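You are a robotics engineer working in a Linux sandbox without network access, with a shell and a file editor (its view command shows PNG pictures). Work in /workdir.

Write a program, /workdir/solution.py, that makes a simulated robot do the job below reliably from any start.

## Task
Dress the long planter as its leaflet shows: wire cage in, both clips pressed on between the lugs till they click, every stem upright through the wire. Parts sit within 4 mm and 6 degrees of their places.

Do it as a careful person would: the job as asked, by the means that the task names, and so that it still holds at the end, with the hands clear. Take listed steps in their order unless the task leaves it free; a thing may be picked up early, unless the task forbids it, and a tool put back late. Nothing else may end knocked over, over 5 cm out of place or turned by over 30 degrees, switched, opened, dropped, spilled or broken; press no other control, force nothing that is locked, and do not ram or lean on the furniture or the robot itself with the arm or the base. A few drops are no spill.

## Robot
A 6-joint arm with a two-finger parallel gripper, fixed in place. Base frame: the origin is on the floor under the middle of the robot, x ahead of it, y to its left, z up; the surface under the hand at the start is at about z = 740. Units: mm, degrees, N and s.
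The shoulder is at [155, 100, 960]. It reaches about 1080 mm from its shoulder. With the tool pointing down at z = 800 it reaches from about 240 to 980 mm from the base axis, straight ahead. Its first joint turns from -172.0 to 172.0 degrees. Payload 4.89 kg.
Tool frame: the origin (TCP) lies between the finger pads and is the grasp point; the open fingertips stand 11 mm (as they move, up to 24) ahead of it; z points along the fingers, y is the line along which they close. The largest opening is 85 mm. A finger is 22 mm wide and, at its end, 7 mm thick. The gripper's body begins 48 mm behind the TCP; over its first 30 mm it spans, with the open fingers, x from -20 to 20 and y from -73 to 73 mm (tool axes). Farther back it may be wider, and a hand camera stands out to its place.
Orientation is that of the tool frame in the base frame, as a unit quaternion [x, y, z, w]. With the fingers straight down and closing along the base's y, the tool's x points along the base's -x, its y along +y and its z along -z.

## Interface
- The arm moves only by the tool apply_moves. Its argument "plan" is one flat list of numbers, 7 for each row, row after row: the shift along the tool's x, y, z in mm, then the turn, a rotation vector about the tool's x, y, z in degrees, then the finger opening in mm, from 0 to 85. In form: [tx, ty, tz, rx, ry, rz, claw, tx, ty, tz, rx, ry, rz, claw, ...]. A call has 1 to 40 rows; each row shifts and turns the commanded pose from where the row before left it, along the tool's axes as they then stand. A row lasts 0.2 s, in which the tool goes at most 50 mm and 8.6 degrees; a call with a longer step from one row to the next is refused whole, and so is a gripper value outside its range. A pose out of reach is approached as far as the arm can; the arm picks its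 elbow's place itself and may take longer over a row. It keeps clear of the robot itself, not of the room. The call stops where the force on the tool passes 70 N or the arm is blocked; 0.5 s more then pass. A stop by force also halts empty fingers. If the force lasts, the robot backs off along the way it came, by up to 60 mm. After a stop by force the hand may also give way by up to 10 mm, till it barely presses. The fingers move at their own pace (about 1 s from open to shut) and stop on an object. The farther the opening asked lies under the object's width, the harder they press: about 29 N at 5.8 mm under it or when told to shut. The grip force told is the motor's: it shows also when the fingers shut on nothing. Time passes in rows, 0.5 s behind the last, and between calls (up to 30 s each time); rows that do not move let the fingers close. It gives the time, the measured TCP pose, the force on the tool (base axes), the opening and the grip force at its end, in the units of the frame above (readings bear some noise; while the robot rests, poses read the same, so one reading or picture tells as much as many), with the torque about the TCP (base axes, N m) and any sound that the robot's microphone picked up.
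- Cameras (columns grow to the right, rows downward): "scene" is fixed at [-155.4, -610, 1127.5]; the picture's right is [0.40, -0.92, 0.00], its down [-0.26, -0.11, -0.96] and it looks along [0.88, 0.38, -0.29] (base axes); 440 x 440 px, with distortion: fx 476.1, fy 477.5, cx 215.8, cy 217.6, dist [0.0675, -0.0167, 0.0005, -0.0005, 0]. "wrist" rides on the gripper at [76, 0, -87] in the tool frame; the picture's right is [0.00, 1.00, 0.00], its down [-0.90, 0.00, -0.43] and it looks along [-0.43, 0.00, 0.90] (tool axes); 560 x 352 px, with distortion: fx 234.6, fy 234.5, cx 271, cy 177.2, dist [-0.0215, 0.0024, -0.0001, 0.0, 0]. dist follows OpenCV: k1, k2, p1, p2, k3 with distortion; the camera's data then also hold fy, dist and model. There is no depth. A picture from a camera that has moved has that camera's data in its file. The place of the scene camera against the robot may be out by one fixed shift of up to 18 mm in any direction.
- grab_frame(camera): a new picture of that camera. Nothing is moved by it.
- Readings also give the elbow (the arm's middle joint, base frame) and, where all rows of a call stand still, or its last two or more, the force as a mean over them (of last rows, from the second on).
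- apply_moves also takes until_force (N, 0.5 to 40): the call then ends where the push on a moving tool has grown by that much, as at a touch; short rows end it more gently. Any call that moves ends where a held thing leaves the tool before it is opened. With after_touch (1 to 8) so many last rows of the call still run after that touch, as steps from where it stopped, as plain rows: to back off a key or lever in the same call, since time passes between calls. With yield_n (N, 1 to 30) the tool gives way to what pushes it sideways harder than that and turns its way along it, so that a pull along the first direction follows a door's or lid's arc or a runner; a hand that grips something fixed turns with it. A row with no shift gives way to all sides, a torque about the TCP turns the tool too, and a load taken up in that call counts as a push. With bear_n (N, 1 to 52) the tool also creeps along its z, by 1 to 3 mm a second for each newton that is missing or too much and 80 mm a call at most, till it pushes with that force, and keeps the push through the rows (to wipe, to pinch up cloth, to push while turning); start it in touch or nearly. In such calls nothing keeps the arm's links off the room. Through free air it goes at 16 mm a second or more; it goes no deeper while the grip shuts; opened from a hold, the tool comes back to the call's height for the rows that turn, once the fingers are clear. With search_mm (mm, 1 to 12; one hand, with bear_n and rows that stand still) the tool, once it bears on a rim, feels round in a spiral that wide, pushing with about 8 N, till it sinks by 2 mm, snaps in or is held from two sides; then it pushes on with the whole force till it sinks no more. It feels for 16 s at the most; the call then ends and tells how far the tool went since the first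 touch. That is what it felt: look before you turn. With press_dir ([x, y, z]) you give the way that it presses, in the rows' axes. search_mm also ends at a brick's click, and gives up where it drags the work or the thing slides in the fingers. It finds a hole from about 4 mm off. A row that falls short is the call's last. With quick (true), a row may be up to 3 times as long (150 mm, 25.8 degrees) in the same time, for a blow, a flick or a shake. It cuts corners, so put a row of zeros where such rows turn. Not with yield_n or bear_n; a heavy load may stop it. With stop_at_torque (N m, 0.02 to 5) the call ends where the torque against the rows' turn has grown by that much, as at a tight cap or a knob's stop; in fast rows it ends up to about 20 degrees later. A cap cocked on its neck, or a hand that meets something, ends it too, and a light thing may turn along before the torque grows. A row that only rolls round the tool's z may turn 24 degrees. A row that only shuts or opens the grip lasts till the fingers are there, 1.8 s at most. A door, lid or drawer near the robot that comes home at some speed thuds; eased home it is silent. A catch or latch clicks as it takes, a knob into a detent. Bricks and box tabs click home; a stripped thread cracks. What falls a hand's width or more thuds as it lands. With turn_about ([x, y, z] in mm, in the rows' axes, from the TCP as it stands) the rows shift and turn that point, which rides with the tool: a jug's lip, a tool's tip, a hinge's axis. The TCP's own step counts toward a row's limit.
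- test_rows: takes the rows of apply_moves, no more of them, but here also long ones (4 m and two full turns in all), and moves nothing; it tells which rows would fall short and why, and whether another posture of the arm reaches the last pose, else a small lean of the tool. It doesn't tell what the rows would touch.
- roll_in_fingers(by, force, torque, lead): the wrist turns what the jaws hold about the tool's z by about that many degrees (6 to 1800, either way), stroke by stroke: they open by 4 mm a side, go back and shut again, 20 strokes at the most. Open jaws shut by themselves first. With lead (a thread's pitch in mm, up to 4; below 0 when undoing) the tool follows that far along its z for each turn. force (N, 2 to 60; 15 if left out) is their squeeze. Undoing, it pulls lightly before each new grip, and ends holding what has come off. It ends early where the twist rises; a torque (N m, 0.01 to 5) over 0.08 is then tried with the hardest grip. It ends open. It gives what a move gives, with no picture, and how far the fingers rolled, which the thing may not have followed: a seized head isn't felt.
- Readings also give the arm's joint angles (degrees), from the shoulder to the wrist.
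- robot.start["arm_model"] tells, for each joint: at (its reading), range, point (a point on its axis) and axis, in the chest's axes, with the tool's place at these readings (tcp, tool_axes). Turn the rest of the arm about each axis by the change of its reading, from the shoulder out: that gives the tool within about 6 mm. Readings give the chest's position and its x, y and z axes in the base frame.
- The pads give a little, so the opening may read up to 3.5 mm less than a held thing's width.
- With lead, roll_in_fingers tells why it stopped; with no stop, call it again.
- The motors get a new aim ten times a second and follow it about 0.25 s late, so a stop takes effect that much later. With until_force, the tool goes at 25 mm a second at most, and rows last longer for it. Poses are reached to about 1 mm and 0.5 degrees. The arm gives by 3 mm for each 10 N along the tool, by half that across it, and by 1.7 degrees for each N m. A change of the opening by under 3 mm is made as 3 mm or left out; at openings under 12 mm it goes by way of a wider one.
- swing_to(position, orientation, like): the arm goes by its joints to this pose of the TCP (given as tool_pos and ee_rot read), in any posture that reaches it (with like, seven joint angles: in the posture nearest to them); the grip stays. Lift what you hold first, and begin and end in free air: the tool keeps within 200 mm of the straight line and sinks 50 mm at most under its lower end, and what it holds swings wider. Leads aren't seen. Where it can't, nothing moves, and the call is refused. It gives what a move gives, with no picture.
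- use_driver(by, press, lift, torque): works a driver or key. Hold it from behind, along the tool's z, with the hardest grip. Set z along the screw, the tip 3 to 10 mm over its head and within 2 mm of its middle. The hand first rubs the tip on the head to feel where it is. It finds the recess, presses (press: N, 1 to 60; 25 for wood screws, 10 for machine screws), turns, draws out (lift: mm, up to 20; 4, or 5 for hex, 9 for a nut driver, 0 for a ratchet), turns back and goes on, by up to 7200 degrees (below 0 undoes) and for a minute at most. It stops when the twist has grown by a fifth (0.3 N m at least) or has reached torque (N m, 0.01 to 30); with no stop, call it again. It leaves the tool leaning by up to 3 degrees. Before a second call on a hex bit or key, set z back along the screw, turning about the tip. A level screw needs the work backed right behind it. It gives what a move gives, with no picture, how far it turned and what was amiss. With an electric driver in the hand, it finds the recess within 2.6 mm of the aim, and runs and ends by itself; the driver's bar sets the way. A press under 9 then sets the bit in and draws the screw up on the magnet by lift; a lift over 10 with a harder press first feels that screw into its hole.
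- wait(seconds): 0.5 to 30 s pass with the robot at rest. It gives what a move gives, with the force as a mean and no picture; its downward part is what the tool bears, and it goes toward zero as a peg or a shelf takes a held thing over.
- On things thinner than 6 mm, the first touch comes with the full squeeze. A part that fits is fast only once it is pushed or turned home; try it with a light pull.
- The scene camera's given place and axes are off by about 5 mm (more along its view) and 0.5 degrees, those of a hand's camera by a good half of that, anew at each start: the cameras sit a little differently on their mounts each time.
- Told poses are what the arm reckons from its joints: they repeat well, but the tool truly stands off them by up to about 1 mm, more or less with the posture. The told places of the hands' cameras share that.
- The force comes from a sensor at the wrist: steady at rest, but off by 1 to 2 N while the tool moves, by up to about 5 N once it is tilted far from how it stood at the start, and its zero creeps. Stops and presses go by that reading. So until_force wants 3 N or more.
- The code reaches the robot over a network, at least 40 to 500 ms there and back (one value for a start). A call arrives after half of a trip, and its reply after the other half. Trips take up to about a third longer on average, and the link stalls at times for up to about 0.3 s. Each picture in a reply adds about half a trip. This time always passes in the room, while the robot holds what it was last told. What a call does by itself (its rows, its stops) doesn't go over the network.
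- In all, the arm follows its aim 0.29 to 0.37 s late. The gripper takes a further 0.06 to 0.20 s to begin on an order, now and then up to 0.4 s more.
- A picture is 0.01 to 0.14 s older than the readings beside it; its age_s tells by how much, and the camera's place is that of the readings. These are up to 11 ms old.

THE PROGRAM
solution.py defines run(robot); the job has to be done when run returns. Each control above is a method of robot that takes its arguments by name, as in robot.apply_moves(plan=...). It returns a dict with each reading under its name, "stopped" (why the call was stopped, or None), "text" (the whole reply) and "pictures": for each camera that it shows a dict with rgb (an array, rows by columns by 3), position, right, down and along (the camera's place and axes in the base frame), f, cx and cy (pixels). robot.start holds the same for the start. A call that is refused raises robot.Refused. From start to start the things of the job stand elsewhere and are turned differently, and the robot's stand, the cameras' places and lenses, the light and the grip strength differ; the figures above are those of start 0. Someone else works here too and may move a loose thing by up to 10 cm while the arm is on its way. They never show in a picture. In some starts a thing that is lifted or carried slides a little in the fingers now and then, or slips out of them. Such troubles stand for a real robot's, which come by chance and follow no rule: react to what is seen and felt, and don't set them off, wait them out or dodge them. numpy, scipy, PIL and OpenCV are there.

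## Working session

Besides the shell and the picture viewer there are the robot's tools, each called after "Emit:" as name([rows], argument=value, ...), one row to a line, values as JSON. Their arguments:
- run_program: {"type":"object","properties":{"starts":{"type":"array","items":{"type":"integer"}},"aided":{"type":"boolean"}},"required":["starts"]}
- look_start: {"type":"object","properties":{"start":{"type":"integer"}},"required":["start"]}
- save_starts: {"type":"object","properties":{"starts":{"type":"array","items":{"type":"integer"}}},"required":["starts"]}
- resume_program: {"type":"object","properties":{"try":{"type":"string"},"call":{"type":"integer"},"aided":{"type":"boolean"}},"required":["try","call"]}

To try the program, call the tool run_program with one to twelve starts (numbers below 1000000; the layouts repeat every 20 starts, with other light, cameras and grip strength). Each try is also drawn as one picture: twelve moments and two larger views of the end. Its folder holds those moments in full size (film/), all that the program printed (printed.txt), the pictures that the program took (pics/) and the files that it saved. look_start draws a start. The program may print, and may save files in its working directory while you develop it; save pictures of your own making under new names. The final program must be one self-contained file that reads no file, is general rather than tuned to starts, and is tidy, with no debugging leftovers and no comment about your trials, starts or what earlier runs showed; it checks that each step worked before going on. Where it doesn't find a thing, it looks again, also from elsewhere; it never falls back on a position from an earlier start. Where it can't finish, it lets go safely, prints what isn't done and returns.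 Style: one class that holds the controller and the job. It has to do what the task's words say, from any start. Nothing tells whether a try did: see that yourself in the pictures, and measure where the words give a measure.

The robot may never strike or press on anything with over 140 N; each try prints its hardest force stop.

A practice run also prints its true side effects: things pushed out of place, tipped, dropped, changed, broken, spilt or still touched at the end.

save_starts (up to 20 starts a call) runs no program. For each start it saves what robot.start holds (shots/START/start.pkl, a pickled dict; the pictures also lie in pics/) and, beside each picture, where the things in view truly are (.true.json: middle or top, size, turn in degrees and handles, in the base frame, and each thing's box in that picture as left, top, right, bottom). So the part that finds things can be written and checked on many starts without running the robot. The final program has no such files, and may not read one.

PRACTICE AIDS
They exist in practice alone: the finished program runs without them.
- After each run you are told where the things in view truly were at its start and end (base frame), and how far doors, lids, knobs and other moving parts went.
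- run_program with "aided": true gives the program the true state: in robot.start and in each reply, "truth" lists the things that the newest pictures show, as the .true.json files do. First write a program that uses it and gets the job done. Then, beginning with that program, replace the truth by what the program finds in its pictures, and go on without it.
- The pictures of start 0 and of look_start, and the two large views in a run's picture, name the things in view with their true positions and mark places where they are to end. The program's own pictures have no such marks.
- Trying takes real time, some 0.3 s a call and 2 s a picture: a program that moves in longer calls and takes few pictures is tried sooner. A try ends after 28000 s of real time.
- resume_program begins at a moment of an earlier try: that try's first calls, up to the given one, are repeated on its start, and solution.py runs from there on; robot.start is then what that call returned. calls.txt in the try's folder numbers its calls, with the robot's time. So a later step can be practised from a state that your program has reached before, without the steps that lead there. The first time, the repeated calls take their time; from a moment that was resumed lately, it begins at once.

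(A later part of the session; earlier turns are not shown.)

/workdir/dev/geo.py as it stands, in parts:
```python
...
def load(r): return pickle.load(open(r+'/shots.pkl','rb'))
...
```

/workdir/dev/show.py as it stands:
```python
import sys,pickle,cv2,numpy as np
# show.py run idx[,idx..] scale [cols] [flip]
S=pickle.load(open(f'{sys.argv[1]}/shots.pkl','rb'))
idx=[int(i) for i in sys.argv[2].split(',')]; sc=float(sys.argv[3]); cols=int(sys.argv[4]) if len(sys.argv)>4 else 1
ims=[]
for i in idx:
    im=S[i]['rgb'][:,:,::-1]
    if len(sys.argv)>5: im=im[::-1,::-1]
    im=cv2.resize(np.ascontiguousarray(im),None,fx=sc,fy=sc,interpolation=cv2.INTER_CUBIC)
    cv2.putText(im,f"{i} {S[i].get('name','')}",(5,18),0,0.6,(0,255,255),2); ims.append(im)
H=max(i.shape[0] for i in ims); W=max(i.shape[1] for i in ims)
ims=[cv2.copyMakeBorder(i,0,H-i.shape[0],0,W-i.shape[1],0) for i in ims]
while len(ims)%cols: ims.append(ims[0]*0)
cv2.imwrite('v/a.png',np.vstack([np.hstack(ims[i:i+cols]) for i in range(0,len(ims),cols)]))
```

View /workdir/v/a.png

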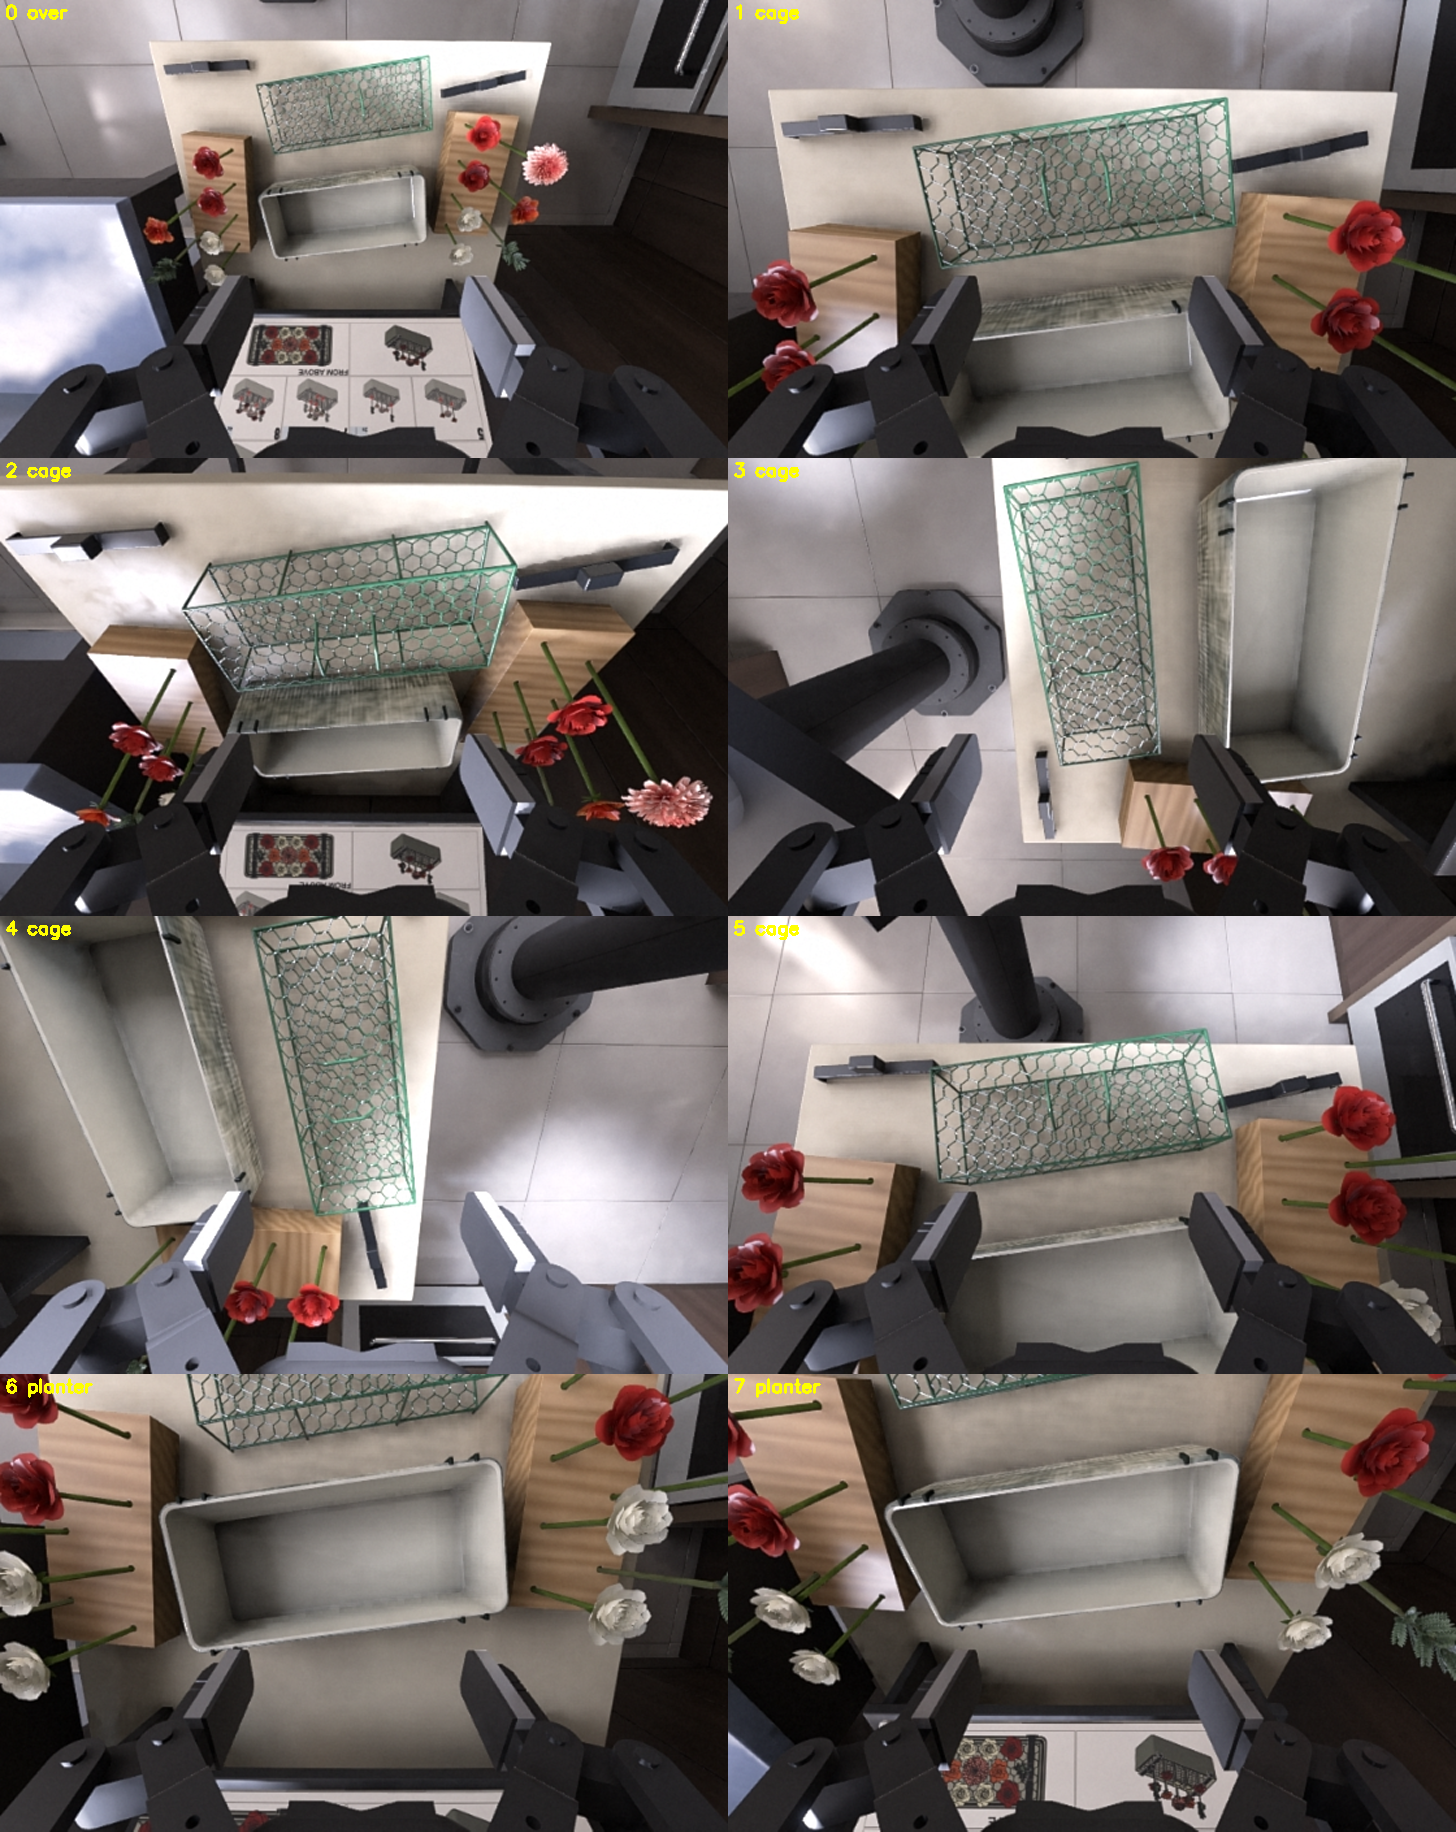

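```bash
cd /workdir; python3 dev/show.py runs/011_start1 10,11,12,13,15,16,17,18 1.3 2; cp v/a.png v/b.png
cat > dev/multi.py <<'E'
import sys,pickle,cv2,numpy as np
# multi.py idx scale cols starts
idx=int(sys.argv[1]); sc=float(sys.argv[2]); cols=int(sys.argv[3])
ims=[]
for s in sys.argv[4].split(','):
    S=pickle.load(open(f'runs/011_start{s}/shots.pkl','rb'))
    im=cv2.resize(np.ascontiguousarray(S[idx]['rgb'][:260,:,::-1]),None,fx=sc,fy=sc,interpolation=cv2.INTER_CUBIC)
    cv2.putText(im,s,(5,18),0,0.6,(0,255,255),2); ims.append(im)
while len(ims)%cols: ims.append(ims[0]*0)
cv2.imwrite('v/a.png',np.vstack([np.hstack(ims[i:i+cols]) for i in range(0,len(ims),cols)]))
E
python3 dev/multi.py 0 1 3 1,2,3,4,5,6,8,9,11,13,15,19
```

```text
(no output)
```

View /workdir/v/b.png

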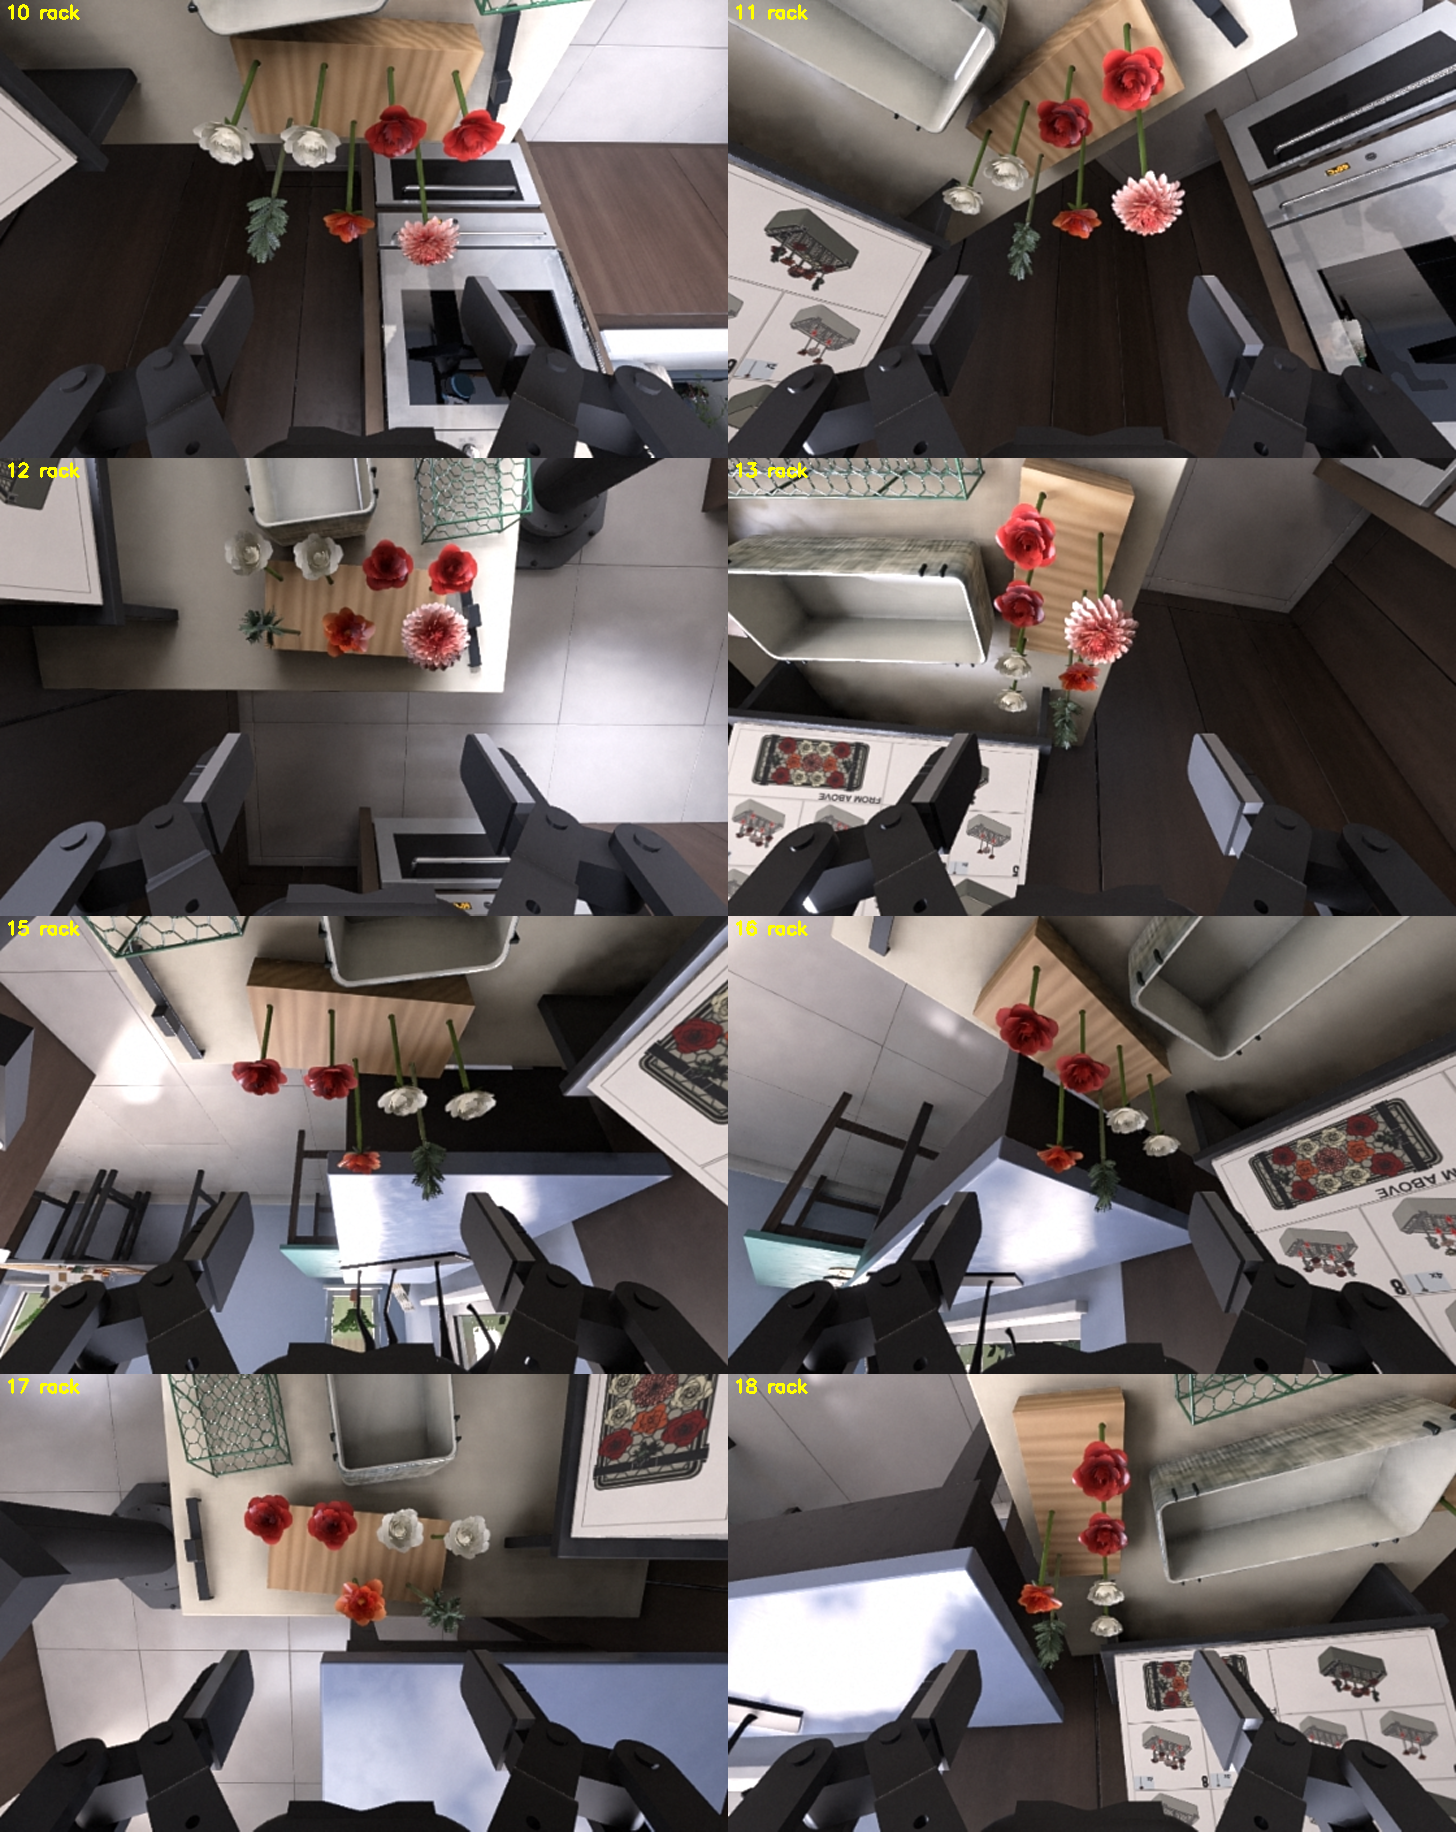

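View /workdir/v/a.png

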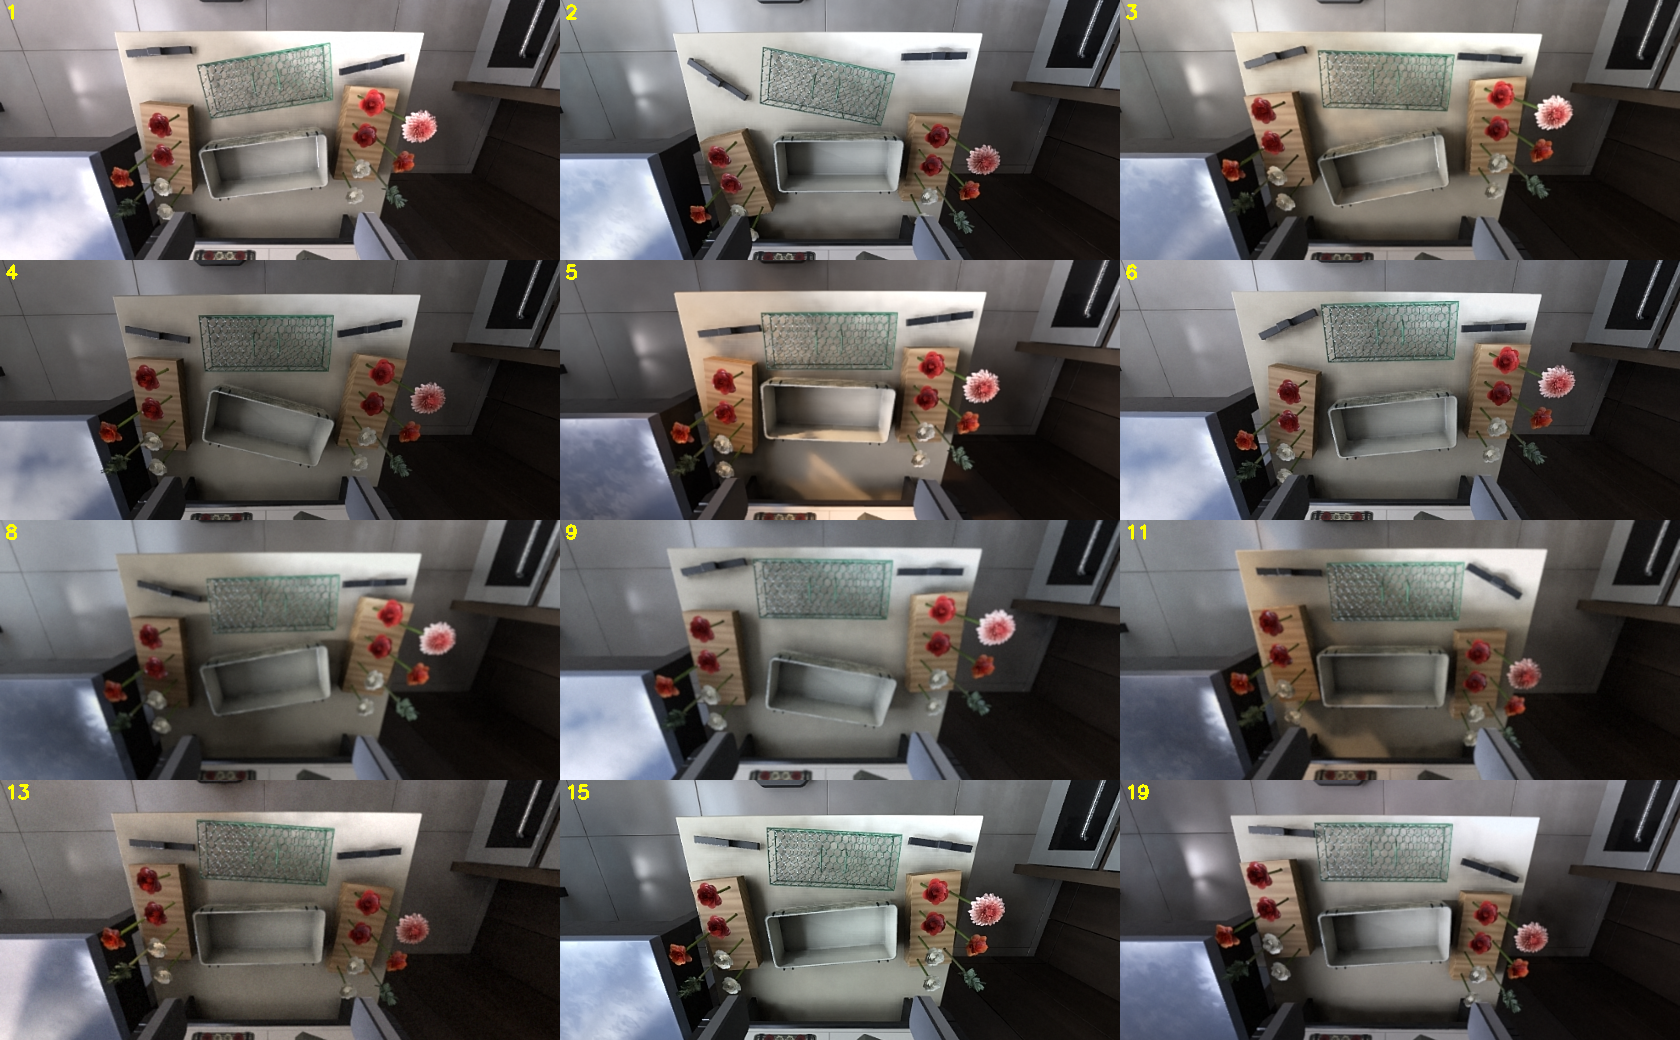

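```bash
cd /workdir; cat > dev/t1.py <<'E'
import sys; sys.path.insert(0,'dev')
from geo import *
rows=[]
for s in (1,8,13,11):
    S=load(f'runs/011_start{s}')
    r=[]
    im=S[1]['rgb'].astype(np.float32)[40:220,110:420]
    L=np.log(im+12)
    r.append(im[...,::-1])
    w=L[...,1]-L[...,0]
    r.append(np.repeat(np.clip(60+w*400,0,255)[...,None],3,2))
    im=S[10]['rgb'].astype(np.float32)[30:210,120:430]
    L=np.log(cv2.GaussianBlur(im,(0,0),.7)+12)
    r.append(im[...,::-1])
    w=L[...,1]-.6*L[...,0]-.4*L[...,2]
    r.append(np.repeat(np.clip(80+w*400,0,255)[...,None],3,2))
    rows.append(np.hstack(r))
cv2.imwrite('v/a.png',cv2.resize(np.vstack(rows),None,fx=1.5,fy=1.5,interpolation=cv2.INTER_CUBIC))
E
python3 dev/t1.py
```

```text
[ WARN:0@0.102] global loadsave.cpp:1063 imwrite_ Unsupported depth image for selected encoder is fallbacked to CV_8U.
```

View /workdir/v/a.png

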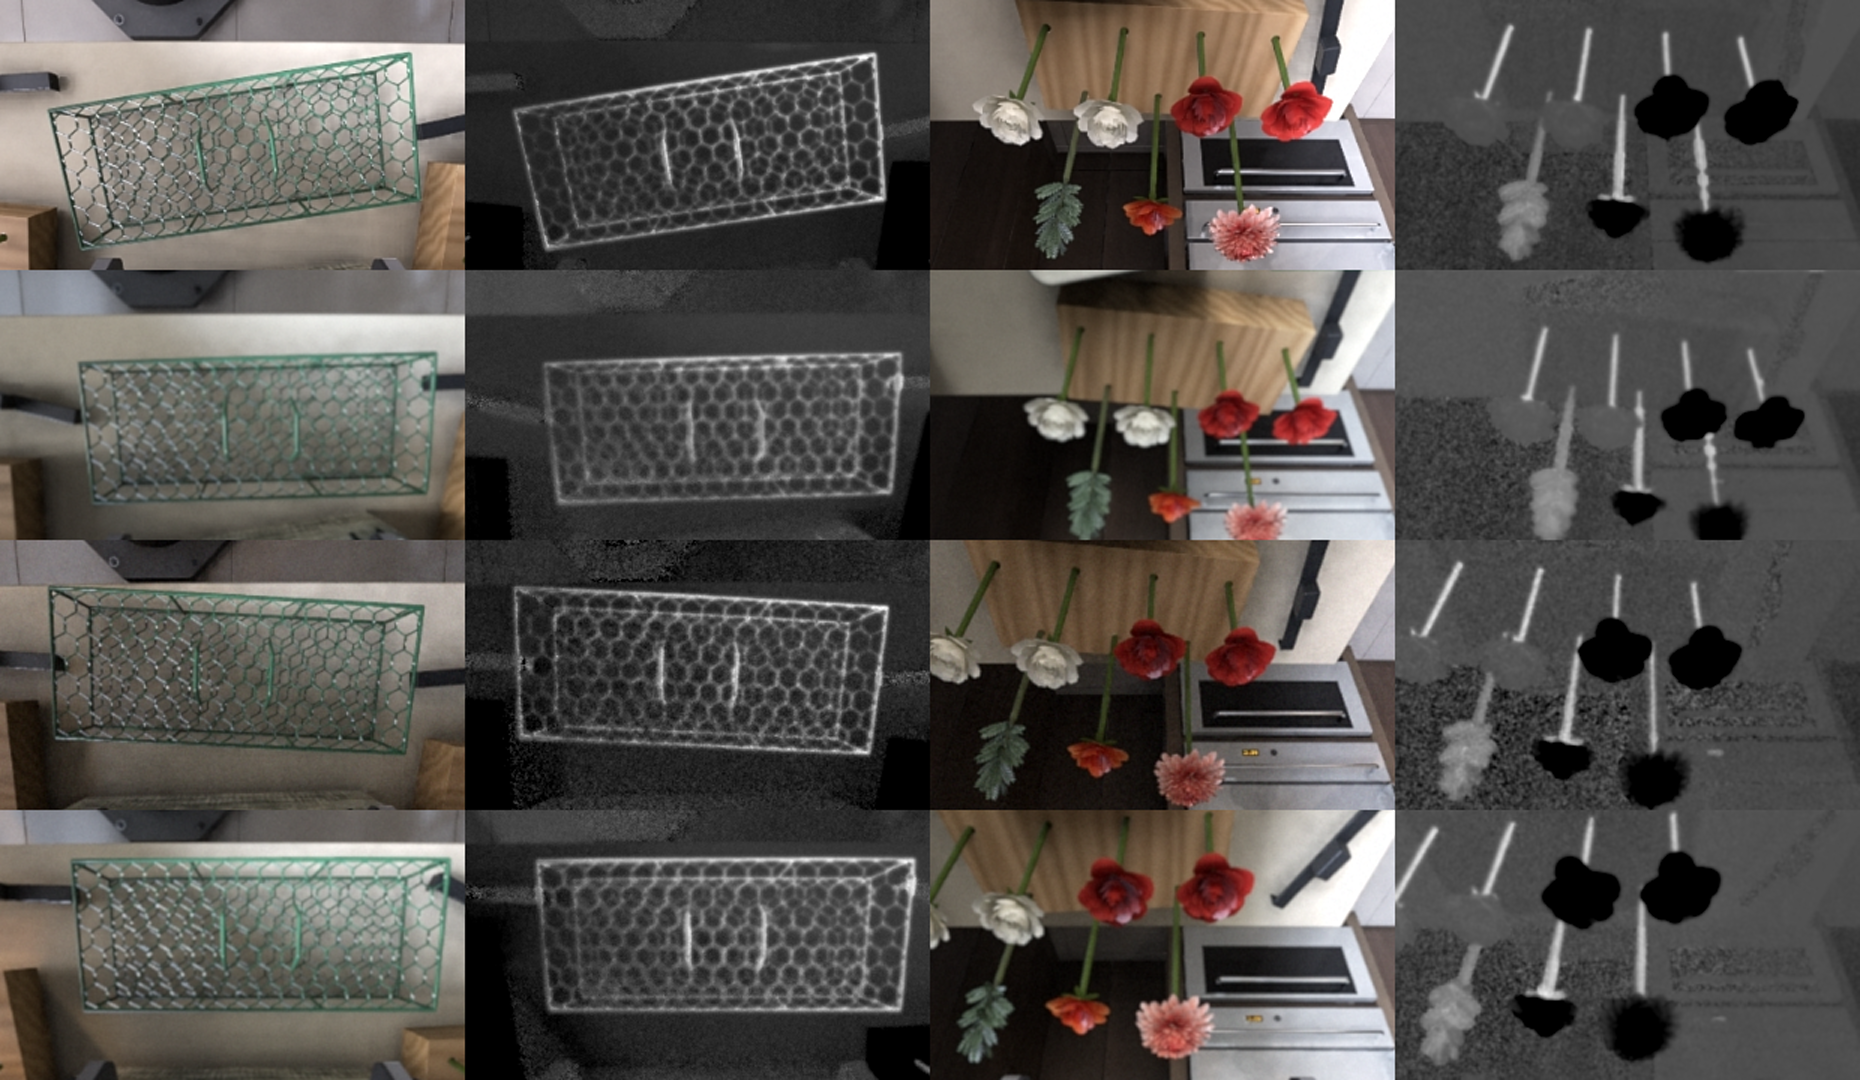

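```bash
cd /workdir; python3 - <<'E'
import pickle,numpy as np
for s in range(0,20,3):
    d=pickle.load(open(f'shots/{s}/start.pkl','rb')); print(s,d['tool_pos'],d['ee_rot'],d['chest position'],d['joint angles'])
S=pickle.load(open('runs/011_start1/shots.pkl','rb'))
p=S[0]; print({k:v for k,v in p.items() if k not in('rgb','truth')})
for t in p['truth'][:6]: print(t)
print([t['name'] for t in p['truth']])
E
```

```text
0 [431.2, -167.2, 1116.5] [-0.001, 1.0, 0.0, 0.0] [-0.0, 0.2, 960.0] [-43.5, -14.6, 0.0, 106.5, 91.9, 90.0, -43.5]
3 [619.7, 28.5, 1107.4] [0.001, 1.0, -0.001, -0.001] [-0.1, -0.0, 960.0] [-10.9, 7.3, 0.0, 87.4, 94.6, 90.1, -10.8]
6 [254.8, -491.7, 1093.6] [0.0, 1.0, 0.0, 0.0] [0.1, -0.1, 960.0] [-83.1, 3.0, 0.0, 94.1, 97.2, 90.0, -83.1]
9 [553.6, 85.7, 1079.6] [-0.001, 1.0, 0.0, 0.0] [0.1, -0.0, 960.0] [-5.6, -0.5, 0.0, 99.9, 99.4, 90.0, -5.7]
12 [470.3, 141.7, 1152.8] [0.0, 1.0, 0.0, 0.0] [-0.2, 0.0, 960.0] [1.1, -10.7, 0.0, 98.1, 87.5, 90.0, 1.0]
15 [325.1, -288.4, 1057.6] [-0.001, 1.0, -0.001, 0.0] [-0.0, -0.1, 959.8] [-67.4, -16.1, 0.0, 116.3, 100.2, 90.0, -67.5]
18 [227.5, -561.0, 1106.9] [0.0, 1.0, 0.0, 0.0] [-0.0, -0.1, 960.0] [-86.6, 10.7, 0.0, 83.4, 94.2, 90.0, -86.6]
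{'position': array([ 500.6, -182.8, 1286.7]), 'right': array([ 7.071e-01,  7.071e-01, -3.000e-04]), 'down': array([ 0.6372, -0.6371,  0.4337]), 'along': array([ 0.3064, -0.3069, -0.9011]), 'f': 234.6, 'cx': 271.0, 'cy': 177.2, 'fy': 234.5, 'dist': array([-0.0215,  0.0024, -0.0001,  0.    ,  0.    ]), 'model': 'radial', 'age_s': 0.047, 'name': 'over', 'tp': array([ 555.1, -236.3, 1199.5]), 'tR': array([[-0.70675153,  0.7074522 ,  0.00369427],
       [ 0.7074522 ,  0.70675953, -0.00153128],
       [-0.00369427,  0.00153128, -0.999992  ]]), 'gap': 85.1}
{'name': 'long planter', 'centre': [635.0, -335.0, 783.0], 'size': [270.0, 130.0, 87.0], 'yaw': -127.0, 'tilt': 0, 'foot_top_z': [740.0, 827.0]}
{'name': 'wire cage', 'centre': [516.0, -211.0, 790.0], 'size': [246.0, 101.0, 100.0], 'yaw': -126.0, 'tilt': 0, 'foot_top_z': [740.0, 840.0]}
{'name': 'tall pink dahlia', 'centre': [726.0, -76.0, 845.0], 'size': [49.0, 47.0, 199.0], 'yaw': -138.0, 'tilt': 3, 'foot_top_z': [744.0, 946.0]}
{'name': 'tall orange ranunculus', 'centre': [769.0, -124.0, 833.0], 'size': [37.0, 39.0, 175.0], 'yaw': -138.0, 'tilt': 3, 'foot_top_z': [745.0, 922.0]}
{'name': 'tall orange ranunculus', 'centre': [439.0, -499.0, 833.0], 'size': [37.0, 39.0, 175.0], 'yaw': -140.0, 'tilt': 3, 'foot_top_z': [745.0, 922.0]}
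{'name': 'tall green sprig', 'centre': [814.0, -174.0, 845.0], 'size': [33.0, 32.0, 199.0], 'yaw': -138.0, 'tilt': 3, 'foot_top_z': [745.0, 946.0]}
['long planter', 'wire cage', 'tall pink dahlia', 'tall orange ranunculus', 'tall orange ranunculus', 'tall green sprig', 'tall green sprig', 'short white ranunculus', 'short white ranunculus', 'short white ranunculus', 'short white ranunculus', 'short red rose', 'short red rose', 'short red rose', 'short red rose', 'rim clip']
```

```bash
mkdir -p /workdir/src; cd /workdir; cat > src/10_head.py <<'E'
"""Dresses the long planter: wire cage in, two rim clips on, thirteen stems through the wire.

Lengths are in mm and angles in degrees. A pose is a 4 x 4 matrix in the base frame. The frames of
the planter, the cage and the clips have x along the part; a stem's frame has its origin at the
foot and z along the shaft.
"""
from types import SimpleNamespace

import cv2
import numpy as np
from scipy import ndimage, optimize
from scipy.spatial.transform import Rotation

UP = np.array([0.0, 0.0, 1.0])

# The fixed furniture. The bench frame has x pointing away from the robot.
BENCH_HEADING = -45.0
BENCH_X, BENCH_Y, BENCH_Z = (420.0, 850.0), (-92.0, 530.0), 740.0

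# The hand.
CAMERA_AT = np.array([76.0, 0.0, -87.0])
CAMERA_TILT = 25.4

# The parts.
PLANTER_HALF, PLANTER_RIM, PLANTER_FLOOR, PLANTER_CORNER = (133.0, 58.0), 87.0, 6.0, 16.0
LUGS_X, LUGS_Y = (95.5, 115.5), 62.5
CAGE_HALF, CAGE_DECKS, CAGE_POSTS, CAGE_PITCH = (121.7, 49.2), (10.0, 74.0), (43.5, 121.7), 15.0
HANDLE_X, HANDLE_TOP = 22.5, 98.7
CLIP_HALF, CLIP_BAR, CLIP_BLOCK, CLIP_X = (65.5, 7.0), 16.0, 33.0, 105.0

# Weights on the logarithms of red, green and blue that bring out one kind of thing.
GREY = (1 / 3, 1 / 3, 1 / 3)
WIRE = (-1.0, 1.0, 0.0)
SHAFT = (-0.6, 1.0, -0.4)


def unit(v):
    return v / np.linalg.norm(v, axis=-1, keepdims=True)


def turn(rotvec):
    return Rotation.from_rotvec(np.asarray(rotvec, float), degrees=True).as_matrix()


def pose(at=(0, 0, 0), axes=np.eye(3)):
    out = np.eye(4)
    out[:3, :3], out[:3, 3] = axes, at
    return out


def flat(x, y, z, yaw=0.0):
    return pose((x, y, z), turn(UP * yaw))


def nudge(step):
    """The pose for a shift and a rotation vector, given as six numbers."""
    return pose(step[:3], turn(step[3:]))


def carry(frame, points):
    return np.asarray(points, float) @ frame[:3, :3].T + frame[:3, 3]


def heading(angle):
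    return np.array([np.cos(np.radians(angle)), np.sin(np.radians(angle)), 0.0])


def bearing(v):
    return np.degrees(np.arctan2(v[1], v[0]))


def wrap(angle, period=360.0):
    return (angle + period / 2) % period - period / 2


def along_lines(lines, spacing):
    """Points and tangents spread over line segments."""
    points, tangents = [], []
    for a, b in np.asarray(lines, float):
        count = max(1, round(np.linalg.norm(b - a) / spacing))
        points += [a + (b - a) * (i + 0.5) / count for i in range(count)]
        tangents += [unit(b - a)] * count
    return np.array(points), np.array(tangents)


def rectangle(half, z, corner=0.0):
    """The sides of a level rectangle, counterclockwise, without its corners."""
    (a, b), c = half, corner
    return [((-a + c, -b, z), (a - c, -b, z)), ((a, -b + c, z), (a, b - c, z)),
            ((a - c, b, z), (-a + c, b, z)), ((-a, b - c, z), (-a, -b + c, z))]


BENCH = flat(0, 0, 0, BENCH_HEADING)
inv = np.linalg.inv


class PlanterDresser:
    """Holds the arm's controller, the camera work and the steps of the job."""

E
cat > src/30_camera.py <<'E'
    # ------------------------------------------------------------------ pictures

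    def make_view(self, picture):
        """A wrist picture with its camera's told pose; rows that the fingers may hide are left out."""
        left, _, right = np.linalg.svd(np.array([picture["right"], picture["down"], picture["along"]]).T)
        return SimpleNamespace(
            log=np.log(picture["rgb"].astype(np.float32) + 12), told=pose(picture["position"], left @ right),
            focal=np.array([picture["f"], picture["fy"]]), centre=np.array([picture["cx"], picture["cy"]]),
            dist=picture["dist"], last_row=picture["cy"] + 0.13 * picture["fy"], layers={})

    def camera(self, view):
        return view.told @ self.mount_error

    def project(self, view, points):
        """Pixels of points in the base frame, and the pixels per mm at each of them."""
        local = carry(inv(self.camera(view)), points)
        depth = np.maximum(local[..., 2:], 1.0)
        xy = np.clip(local[..., :2] / depth, -2, 2)
        r2 = (xy ** 2).sum(-1, keepdims=True)
        pixels = xy * (1 + view.dist[0] * r2 + view.dist[1] * r2 ** 2) * view.focal + view.centre
        return pixels, view.focal[0] / depth

    @staticmethod
    def in_sight(view, pixels, margin=2):
        x, y = pixels[..., 0], pixels[..., 1]
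        return (x > margin) & (x < view.log.shape[1] - 1 - margin) & (y > margin) & (y < view.last_row - margin)

    @staticmethod
    def sample(view, colour, blur, pixels):
        if (colour, blur) not in view.layers:
            layer = cv2.GaussianBlur(view.log @ np.float32(colour), (0, 0), blur)
            view.layers[colour, blur] = ndimage.zoom(layer, 3, order=3, mode="reflect", grid_mode=True)
        index = np.moveaxis(pixels[..., ::-1], -1, 0) * 3 + 1
        return ndimage.map_coordinates(view.layers[colour, blur], index, order=1, mode="nearest")

    def across(self, view, colour, blur, points, tangents, reach):
        """A layer's values on lines and `reach` pixels to their left and right, as seen from above."""
        pixels = self.project(view, points)[0]
        way = self.project(view, points + tangents)[0] - pixels
        side = way[..., ::-1] * (1, -1) / (np.linalg.norm(way, axis=-1, keepdims=True) + 1e-9) * reach
        return self.sample(view, colour, blur, np.stack([pixels + side, pixels, pixels - side]))

    @staticmethod
    def climb(score, steps, rounds=30):
        """The numbers near zero at which the score is highest; `steps` gives their sizes."""
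        steps = np.asarray(steps, float)
        best = optimize.minimize(lambda x: -score(x * steps), np.zeros(len(steps)), method="BFGS", jac="3-point",
                                 options={"maxiter": rounds, "gtol": 1e-3, "finite_diff_rel_step": 0.05})
        return best.x * steps

    def search_outline(self, view, colour, half, z, contrast, count=1):
        """The best places for a level rectangle at height z, as (score, pose) pairs.

        `contrast` rates the values inside, on and outside one of its sides.
        """
        cell, reach = 2.0, 3
        grid = np.mgrid[-200:201, -200:201].transpose(1, 2, 0) * cell
        middle = carry(BENCH, (np.mean(BENCH_X), np.mean(BENCH_Y), z))
        found = []
        for yaw in range(0, 180, 3):
            frame = flat(*middle, yaw)
            points = carry(frame, np.dstack([grid, 0 * grid[..., 0]]))
            pixels = self.project(view, points)[0]
            top = self.sample(view, colour, 1.0, pixels)
            seen = self.in_sight(view, pixels)
            sides = []
            for axis in (0, 1):
                for sign in (1, -1):
                    rating = contrast(np.roll(top, sign * reach, axis), top, np.roll(top, -sign * reach, axis)) * seen
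                    rating = ndimage.uniform_filter1d(rating, round(1.8 * half[1 - axis] / cell), 1 - axis)
                    sides.append(np.roll(rating, -sign * round(half[axis] / cell), axis))
            score = (np.mean(sides, 0) + np.min(sides, 0)) / 2 * self.on_bench(points)
            for _ in range(count):
                peak = np.unravel_index(score.argmax(), score.shape)
                found.append((score[peak], flat(*points[peak][:2], BENCH_Z, yaw)))
                score[np.linalg.norm(grid - grid[peak], axis=-1) < half[0]] = 0
        best = []
        for score, frame in sorted(found, key=lambda item: -item[0]):
            if all(np.linalg.norm((frame - other)[:3, 3]) > 25 for _, other in best):
                best.append((score, frame))
        return best[:count]

    @staticmethod
    def on_bench(points):
        x, y, _ = np.moveaxis(carry(inv(BENCH), points), -1, 0)
        return (x > BENCH_X[0]) & (x < BENCH_X[1]) & (y > BENCH_Y[0]) & (y < BENCH_Y[1])

E
cat > dev/h.py <<'E'
import sys,glob,pickle,time,os
sys.path.insert(0,'/workdir/dev')
src=''.join(open(f).read() for f in sorted(glob.glob('/workdir/src/*.py')))
exec(compile(src,'sol','exec'),globals())
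np.set_printoptions(suppress=True,precision=2,linewidth=200)
def load(r): return pickle.load(open(r+'/shots.pkl','rb'))
def blank():
    j=PlanterDresser.__new__(PlanterDresser); j.mount_error=np.eye(4); return j
def tr(p,n): return [t for t in p['truth'] if n in t['name']]
def err(F,t): return np.r_[F[:2,3]-t['centre'][:2],wrap(bearing(F[:3,0])-t['yaw'],180)]
SS=(1,2,3,4,5,6,8,9,11,13,15,19)
def draw(j,view,rgb,pts,sc=3,col=(0,0,255)):
    im=cv2.resize(np.ascontiguousarray(rgb[...,::-1]),None,fx=sc,fy=sc,interpolation=cv2.INTER_CUBIC) if rgb.shape[1]==560 else rgb
    for q in j.project(view,pts)[0].reshape(-1,2): cv2.circle(im,tuple(np.int32(((q+.5)*sc-.5)*16)),12,col,-1,cv2.LINE_AA,4)
    return im
E
cat > dev/t2.py <<'E'
exec(open('/workdir/dev/h.py').read())
for s in SS:
    S=load(f'runs/011_start{s}'); j=blank(); v=j.make_view(S[0]); t=time.time()
    c=j.search_outline(v,WIRE,CAGE_HALF,814,lambda i,m,o:np.tanh((m-o)/.1),2)
    p=j.search_outline(v,GREY,PLANTER_HALF,827,lambda i,m,o:np.tanh((m-np.maximum(i,o))/.1+.5),2)
    k=j.search_outline(v,GREY,CLIP_HALF,756,lambda i,m,o:np.tanh((o-i)/.8),4)
    print(s,'%.1f'%(time.time()-t),np.array([x[0] for x in c]),err(c[0][1],tr(S[0],'cage')[0]),np.array([x[0] for x in p]),err(p[0][1],tr(S[0],'planter')[0]),np.array([x[0] for x in k]),min([err(x[1],tr(S[0],'clip')[0]) for x in k[:2]],key=np.linalg.norm))
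E
python3 dev/t2.py
```

```text
1 7.3 [0.56 0.25] [0.19 0.32 0.  ] [0.42 0.41] [-60.92 -78.42   1.  ] [0.83 0.62 0.5  0.44] [-0.32 -1.14 89.  ]
2 6.9 [0.58 0.25] [1.03 0.08 1.  ] [0.43 0.41] [-332.94  -68.36   -3.  ] [0.83 0.62 0.49 0.4 ] [ -1.81  -1.14 -89.  ]
3 7.0 [0.52 0.23] [-1.64 -2.3   1.  ] [0.55 0.39] [-3.74 -2.34  0.  ] [0.84 0.55 0.42 0.38] [ -1.95  -1.56 -90.  ]
4 6.2 [0.64 0.23] [-1.81 -6.13  0.  ] [0.44 0.36] [-346.03  -22.61   12.  ] [0.87 0.6  0.42 0.36] [ -5.79  -4.9  -90.  ]
5 7.1 [0.65 0.27] [2.43 0.94 0.  ] [0.43 0.41] [-0.91  0.62 -1.  ] [0.83 0.66 0.5  0.42] [ 1.07  2.83 89.  ]
6 6.2 [0.68 0.27] [-3.3  0.5 -2. ] [0.41 0.4 ] [-354.1  -25.8  -10. ] [0.83 0.61 0.41 0.35] [ -4.1  -0.7 -90. ]
8 7.4 [0.51 0.22] [4.05 0.33 1.  ] [0.38 0.38] [-300.18    2.66  -13.  ] [0.75 0.59 0.48 0.4 ] [  0.76  -3.88 -90.  ]
9 6.4 [0.53 0.33] [-7.2 -1.4  1. ] [0.4 0.4] [-67.65 -41.56  -1.  ] [0.81 0.54 0.41 0.38] [-8.92  0.79 89.  ]
11 6.7 [0.61 0.27] [-1.23  5.74  0.  ] [0.42 0.42] [-166.04   10.39    0.  ] [0.79 0.67 0.46 0.38] [-2.5  8.6 88. ]
13 6.0 [0.65 0.21] [-2.54 -3.46  0.  ] [0.42 0.42] [-44.9  -88.12  -1.  ] [0.85 0.55 0.5  0.42] [ -5.57  -4.63 -89.  ]
15 6.1 [0.74 0.21] [ 3.19 -2.36  0.  ] [0.5  0.38] [-28.21 -37.09   1.  ] [0.87 0.58 0.48 0.45] [  1.9  -2.6 -89. ]
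19 6.3 [0.63 0.29] [-2.2 -5.4  0. ] [0.53 0.4 ] [ -1.65 -10.16  -1.  ] [0.82 0.6  0.52 0.49] [-2.4 -5.  88. ]
```

```bash
cd /workdir; python3 - <<'E'
s=open('src/30_camera.py').read()
a=s.index("        cell, reach = 2.0, 3"); b=s.index("        best = []\n")
s=s[:a]+'''        cell, reach, size = 2.0, 3, 200
        grid = np.dstack([*np.mgrid[-size:size + 1, -size:size + 1] * cell, np.zeros((2 * size + 1,) * 2)])
        middle = BENCH @ flat(np.mean(BENCH_X), np.mean(BENCH_Y), z)
        pixels = self.project(view, carry(middle, grid))[0]
        plan = np.float32([self.sample(view, colour, 0.8, pixels), self.in_sight(view, pixels),
                           self.on_bench(carry(middle, grid))]).transpose(1, 2, 0)
        found = []
        for yaw in range(0, 180, 3):
            turned = cv2.warpAffine(plan, cv2.getRotationMatrix2D((size, size), -yaw, 1), plan.shape[:2])
            top, seen, allowed = turned.transpose(2, 0, 1)
            sides = []
            for axis in (0, 1):
                for sign in (1, -1):
                    rating = contrast(np.roll(top, sign * reach, axis), top, np.roll(top, -sign * reach, axis)) * seen
                    rating = ndimage.uniform_filter1d(rating, round(1.8 * half[1 - axis] / cell), 1 - axis)
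                    sides.append(np.roll(rating, -sign * round(half[axis] / cell), axis))
            ends, flanks = sides[0] + sides[1], sides[2] + sides[3] + 2 * np.minimum(sides[2], sides[3])
            score = (ends + flanks) / 6 * allowed
            for _ in range(count):
                row, column = np.unravel_index(score.argmax(), score.shape)
                found.append((score[row, column],
                              middle @ flat(0, 0, BENCH_Z - z, yaw) @ pose(grid[row, column])))
                cv2.circle(score, (int(column), int(row)), round(half[0] / cell), 0, -1)
'''+s[b:]
s=s.replace("[:3, 3]) > 25 for","[:3, 3]) > half[0] for")
open('src/30_camera.py','w').write(s)
E
cat > dev/t2.py <<'E'
exec(open('/workdir/dev/h.py').read())
for s in SS:
    S=load(f'runs/011_start{s}'); j=blank(); v=j.make_view(S[0]); t=time.time()
    c=j.search_outline(v,WIRE,CAGE_HALF,814,lambda i,m,o:np.tanh((m-o)/.1),2)
    p=j.search_outline(v,GREY,PLANTER_HALF,827,lambda i,m,o:np.tanh((m-np.maximum(i,o))/.3)+np.tanh((m-np.minimum(i,o))/.3),2)
    k=j.search_outline(v,GREY,CLIP_HALF,756,lambda i,m,o:np.tanh((o-i)/.8),4)
    print(s,'%.1f'%(time.time()-t),np.array([x[0] for x in c]),err(c[0][1],tr(S[0],'cage')[0]),np.array([x[0] for x in p]),err(p[0][1],tr(S[0],'planter')[0]),np.array([x[0] for x in k]),np.round([carry(inv(BENCH),x[1][:3,3])[:2] for x in k[:3]]).ravel())
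E
python3 dev/t2.py
```

```text
1 1.6 [0.65 0.36] [-1.43  1.5   0.  ] [0.8  0.45] [-2.15  2.48  1.  ] [0.85 0.68 0.58 0.53] [481. 432. 456.   1. 677. 374.]
2 1.6 [0.62 0.3 ] [-0.59 -1.1   1.  ] [0.95 0.5 ] [-1.46  0.29  0.  ] [0.86 0.64 0.61 0.43] [463. 436. 508.  -7. 681. 406.]
3 1.7 [0.63 0.31] [-1.64 -2.3   1.  ] [0.91 0.45] [-3.74 -2.34  0.  ] [0.86 0.61 0.49 0.46] [466. 428. 468.  -6. 679.  39.]
4 1.8 [0.77 0.34] [-3.23 -4.72  0.  ] [0.91 0.47] [-3.47 -3.46  0.  ] [0.89 0.63 0.53 0.46] [484. 428. 497. -10. 611.  26.]
5 1.6 [0.76 0.31] [1.02 2.35 0.  ] [1.13 0.54] [ 0.58  1.95 -1.  ] [0.87 0.71 0.64 0.63] [470. 447. 491.  19. 623.  57.]
6 1.7 [0.76 0.36] [-3.3  0.5 -2. ] [0.86 0.6 ] [-6.35 -0.89 -1.  ] [0.84 0.62 0.47 0.45] [481. 439. 479.  18. 640.  60.]
8 1.7 [0.54 0.28] [ 3.33 -1.65 -2.  ] [0.72 0.45] [ 2.64  3.45 -1.  ] [0.78 0.63 0.5  0.44] [479. 441. 495.  21. 658. 398.]
9 2.2 [0.71 0.31] [-8.61  0.01  1.  ] [0.81 0.6 ] [-8.94 -3.44 -1.  ] [0.85 0.61 0.45 0.42] [457. 427. 450.  -5. 560. -24.]
11 1.9 [0.71 0.36] [-2.64  7.15  0.  ] [1.19 0.58] [-1.99  7.56  0.  ] [0.8  0.76 0.62 0.47] [473. 438. 454.  22. 677. 371.]
13 1.9 [0.73 0.34] [-2.54 -3.46  0.  ] [0.94 0.54] [-3.68 -3.08  2.  ] [0.87 0.64 0.59 0.53] [496. 428. 669.  33. 481.   2.]
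15 1.8 [0.78 0.34] [ 3.19 -2.36  0.  ] [0.91 0.52] [2.   0.22 1.  ] [0.89 0.66 0.52 0.52] [478. 451. 473.  15. 651. 397.]
19 1.7 [0.74 0.32] [-2.2 -5.4  0. ] [0.94 0.59] [-3.13 -8.82 -1.  ] [0.85 0.69 0.6  0.51] [526. 440. 657. 380. 452.   8.]
```

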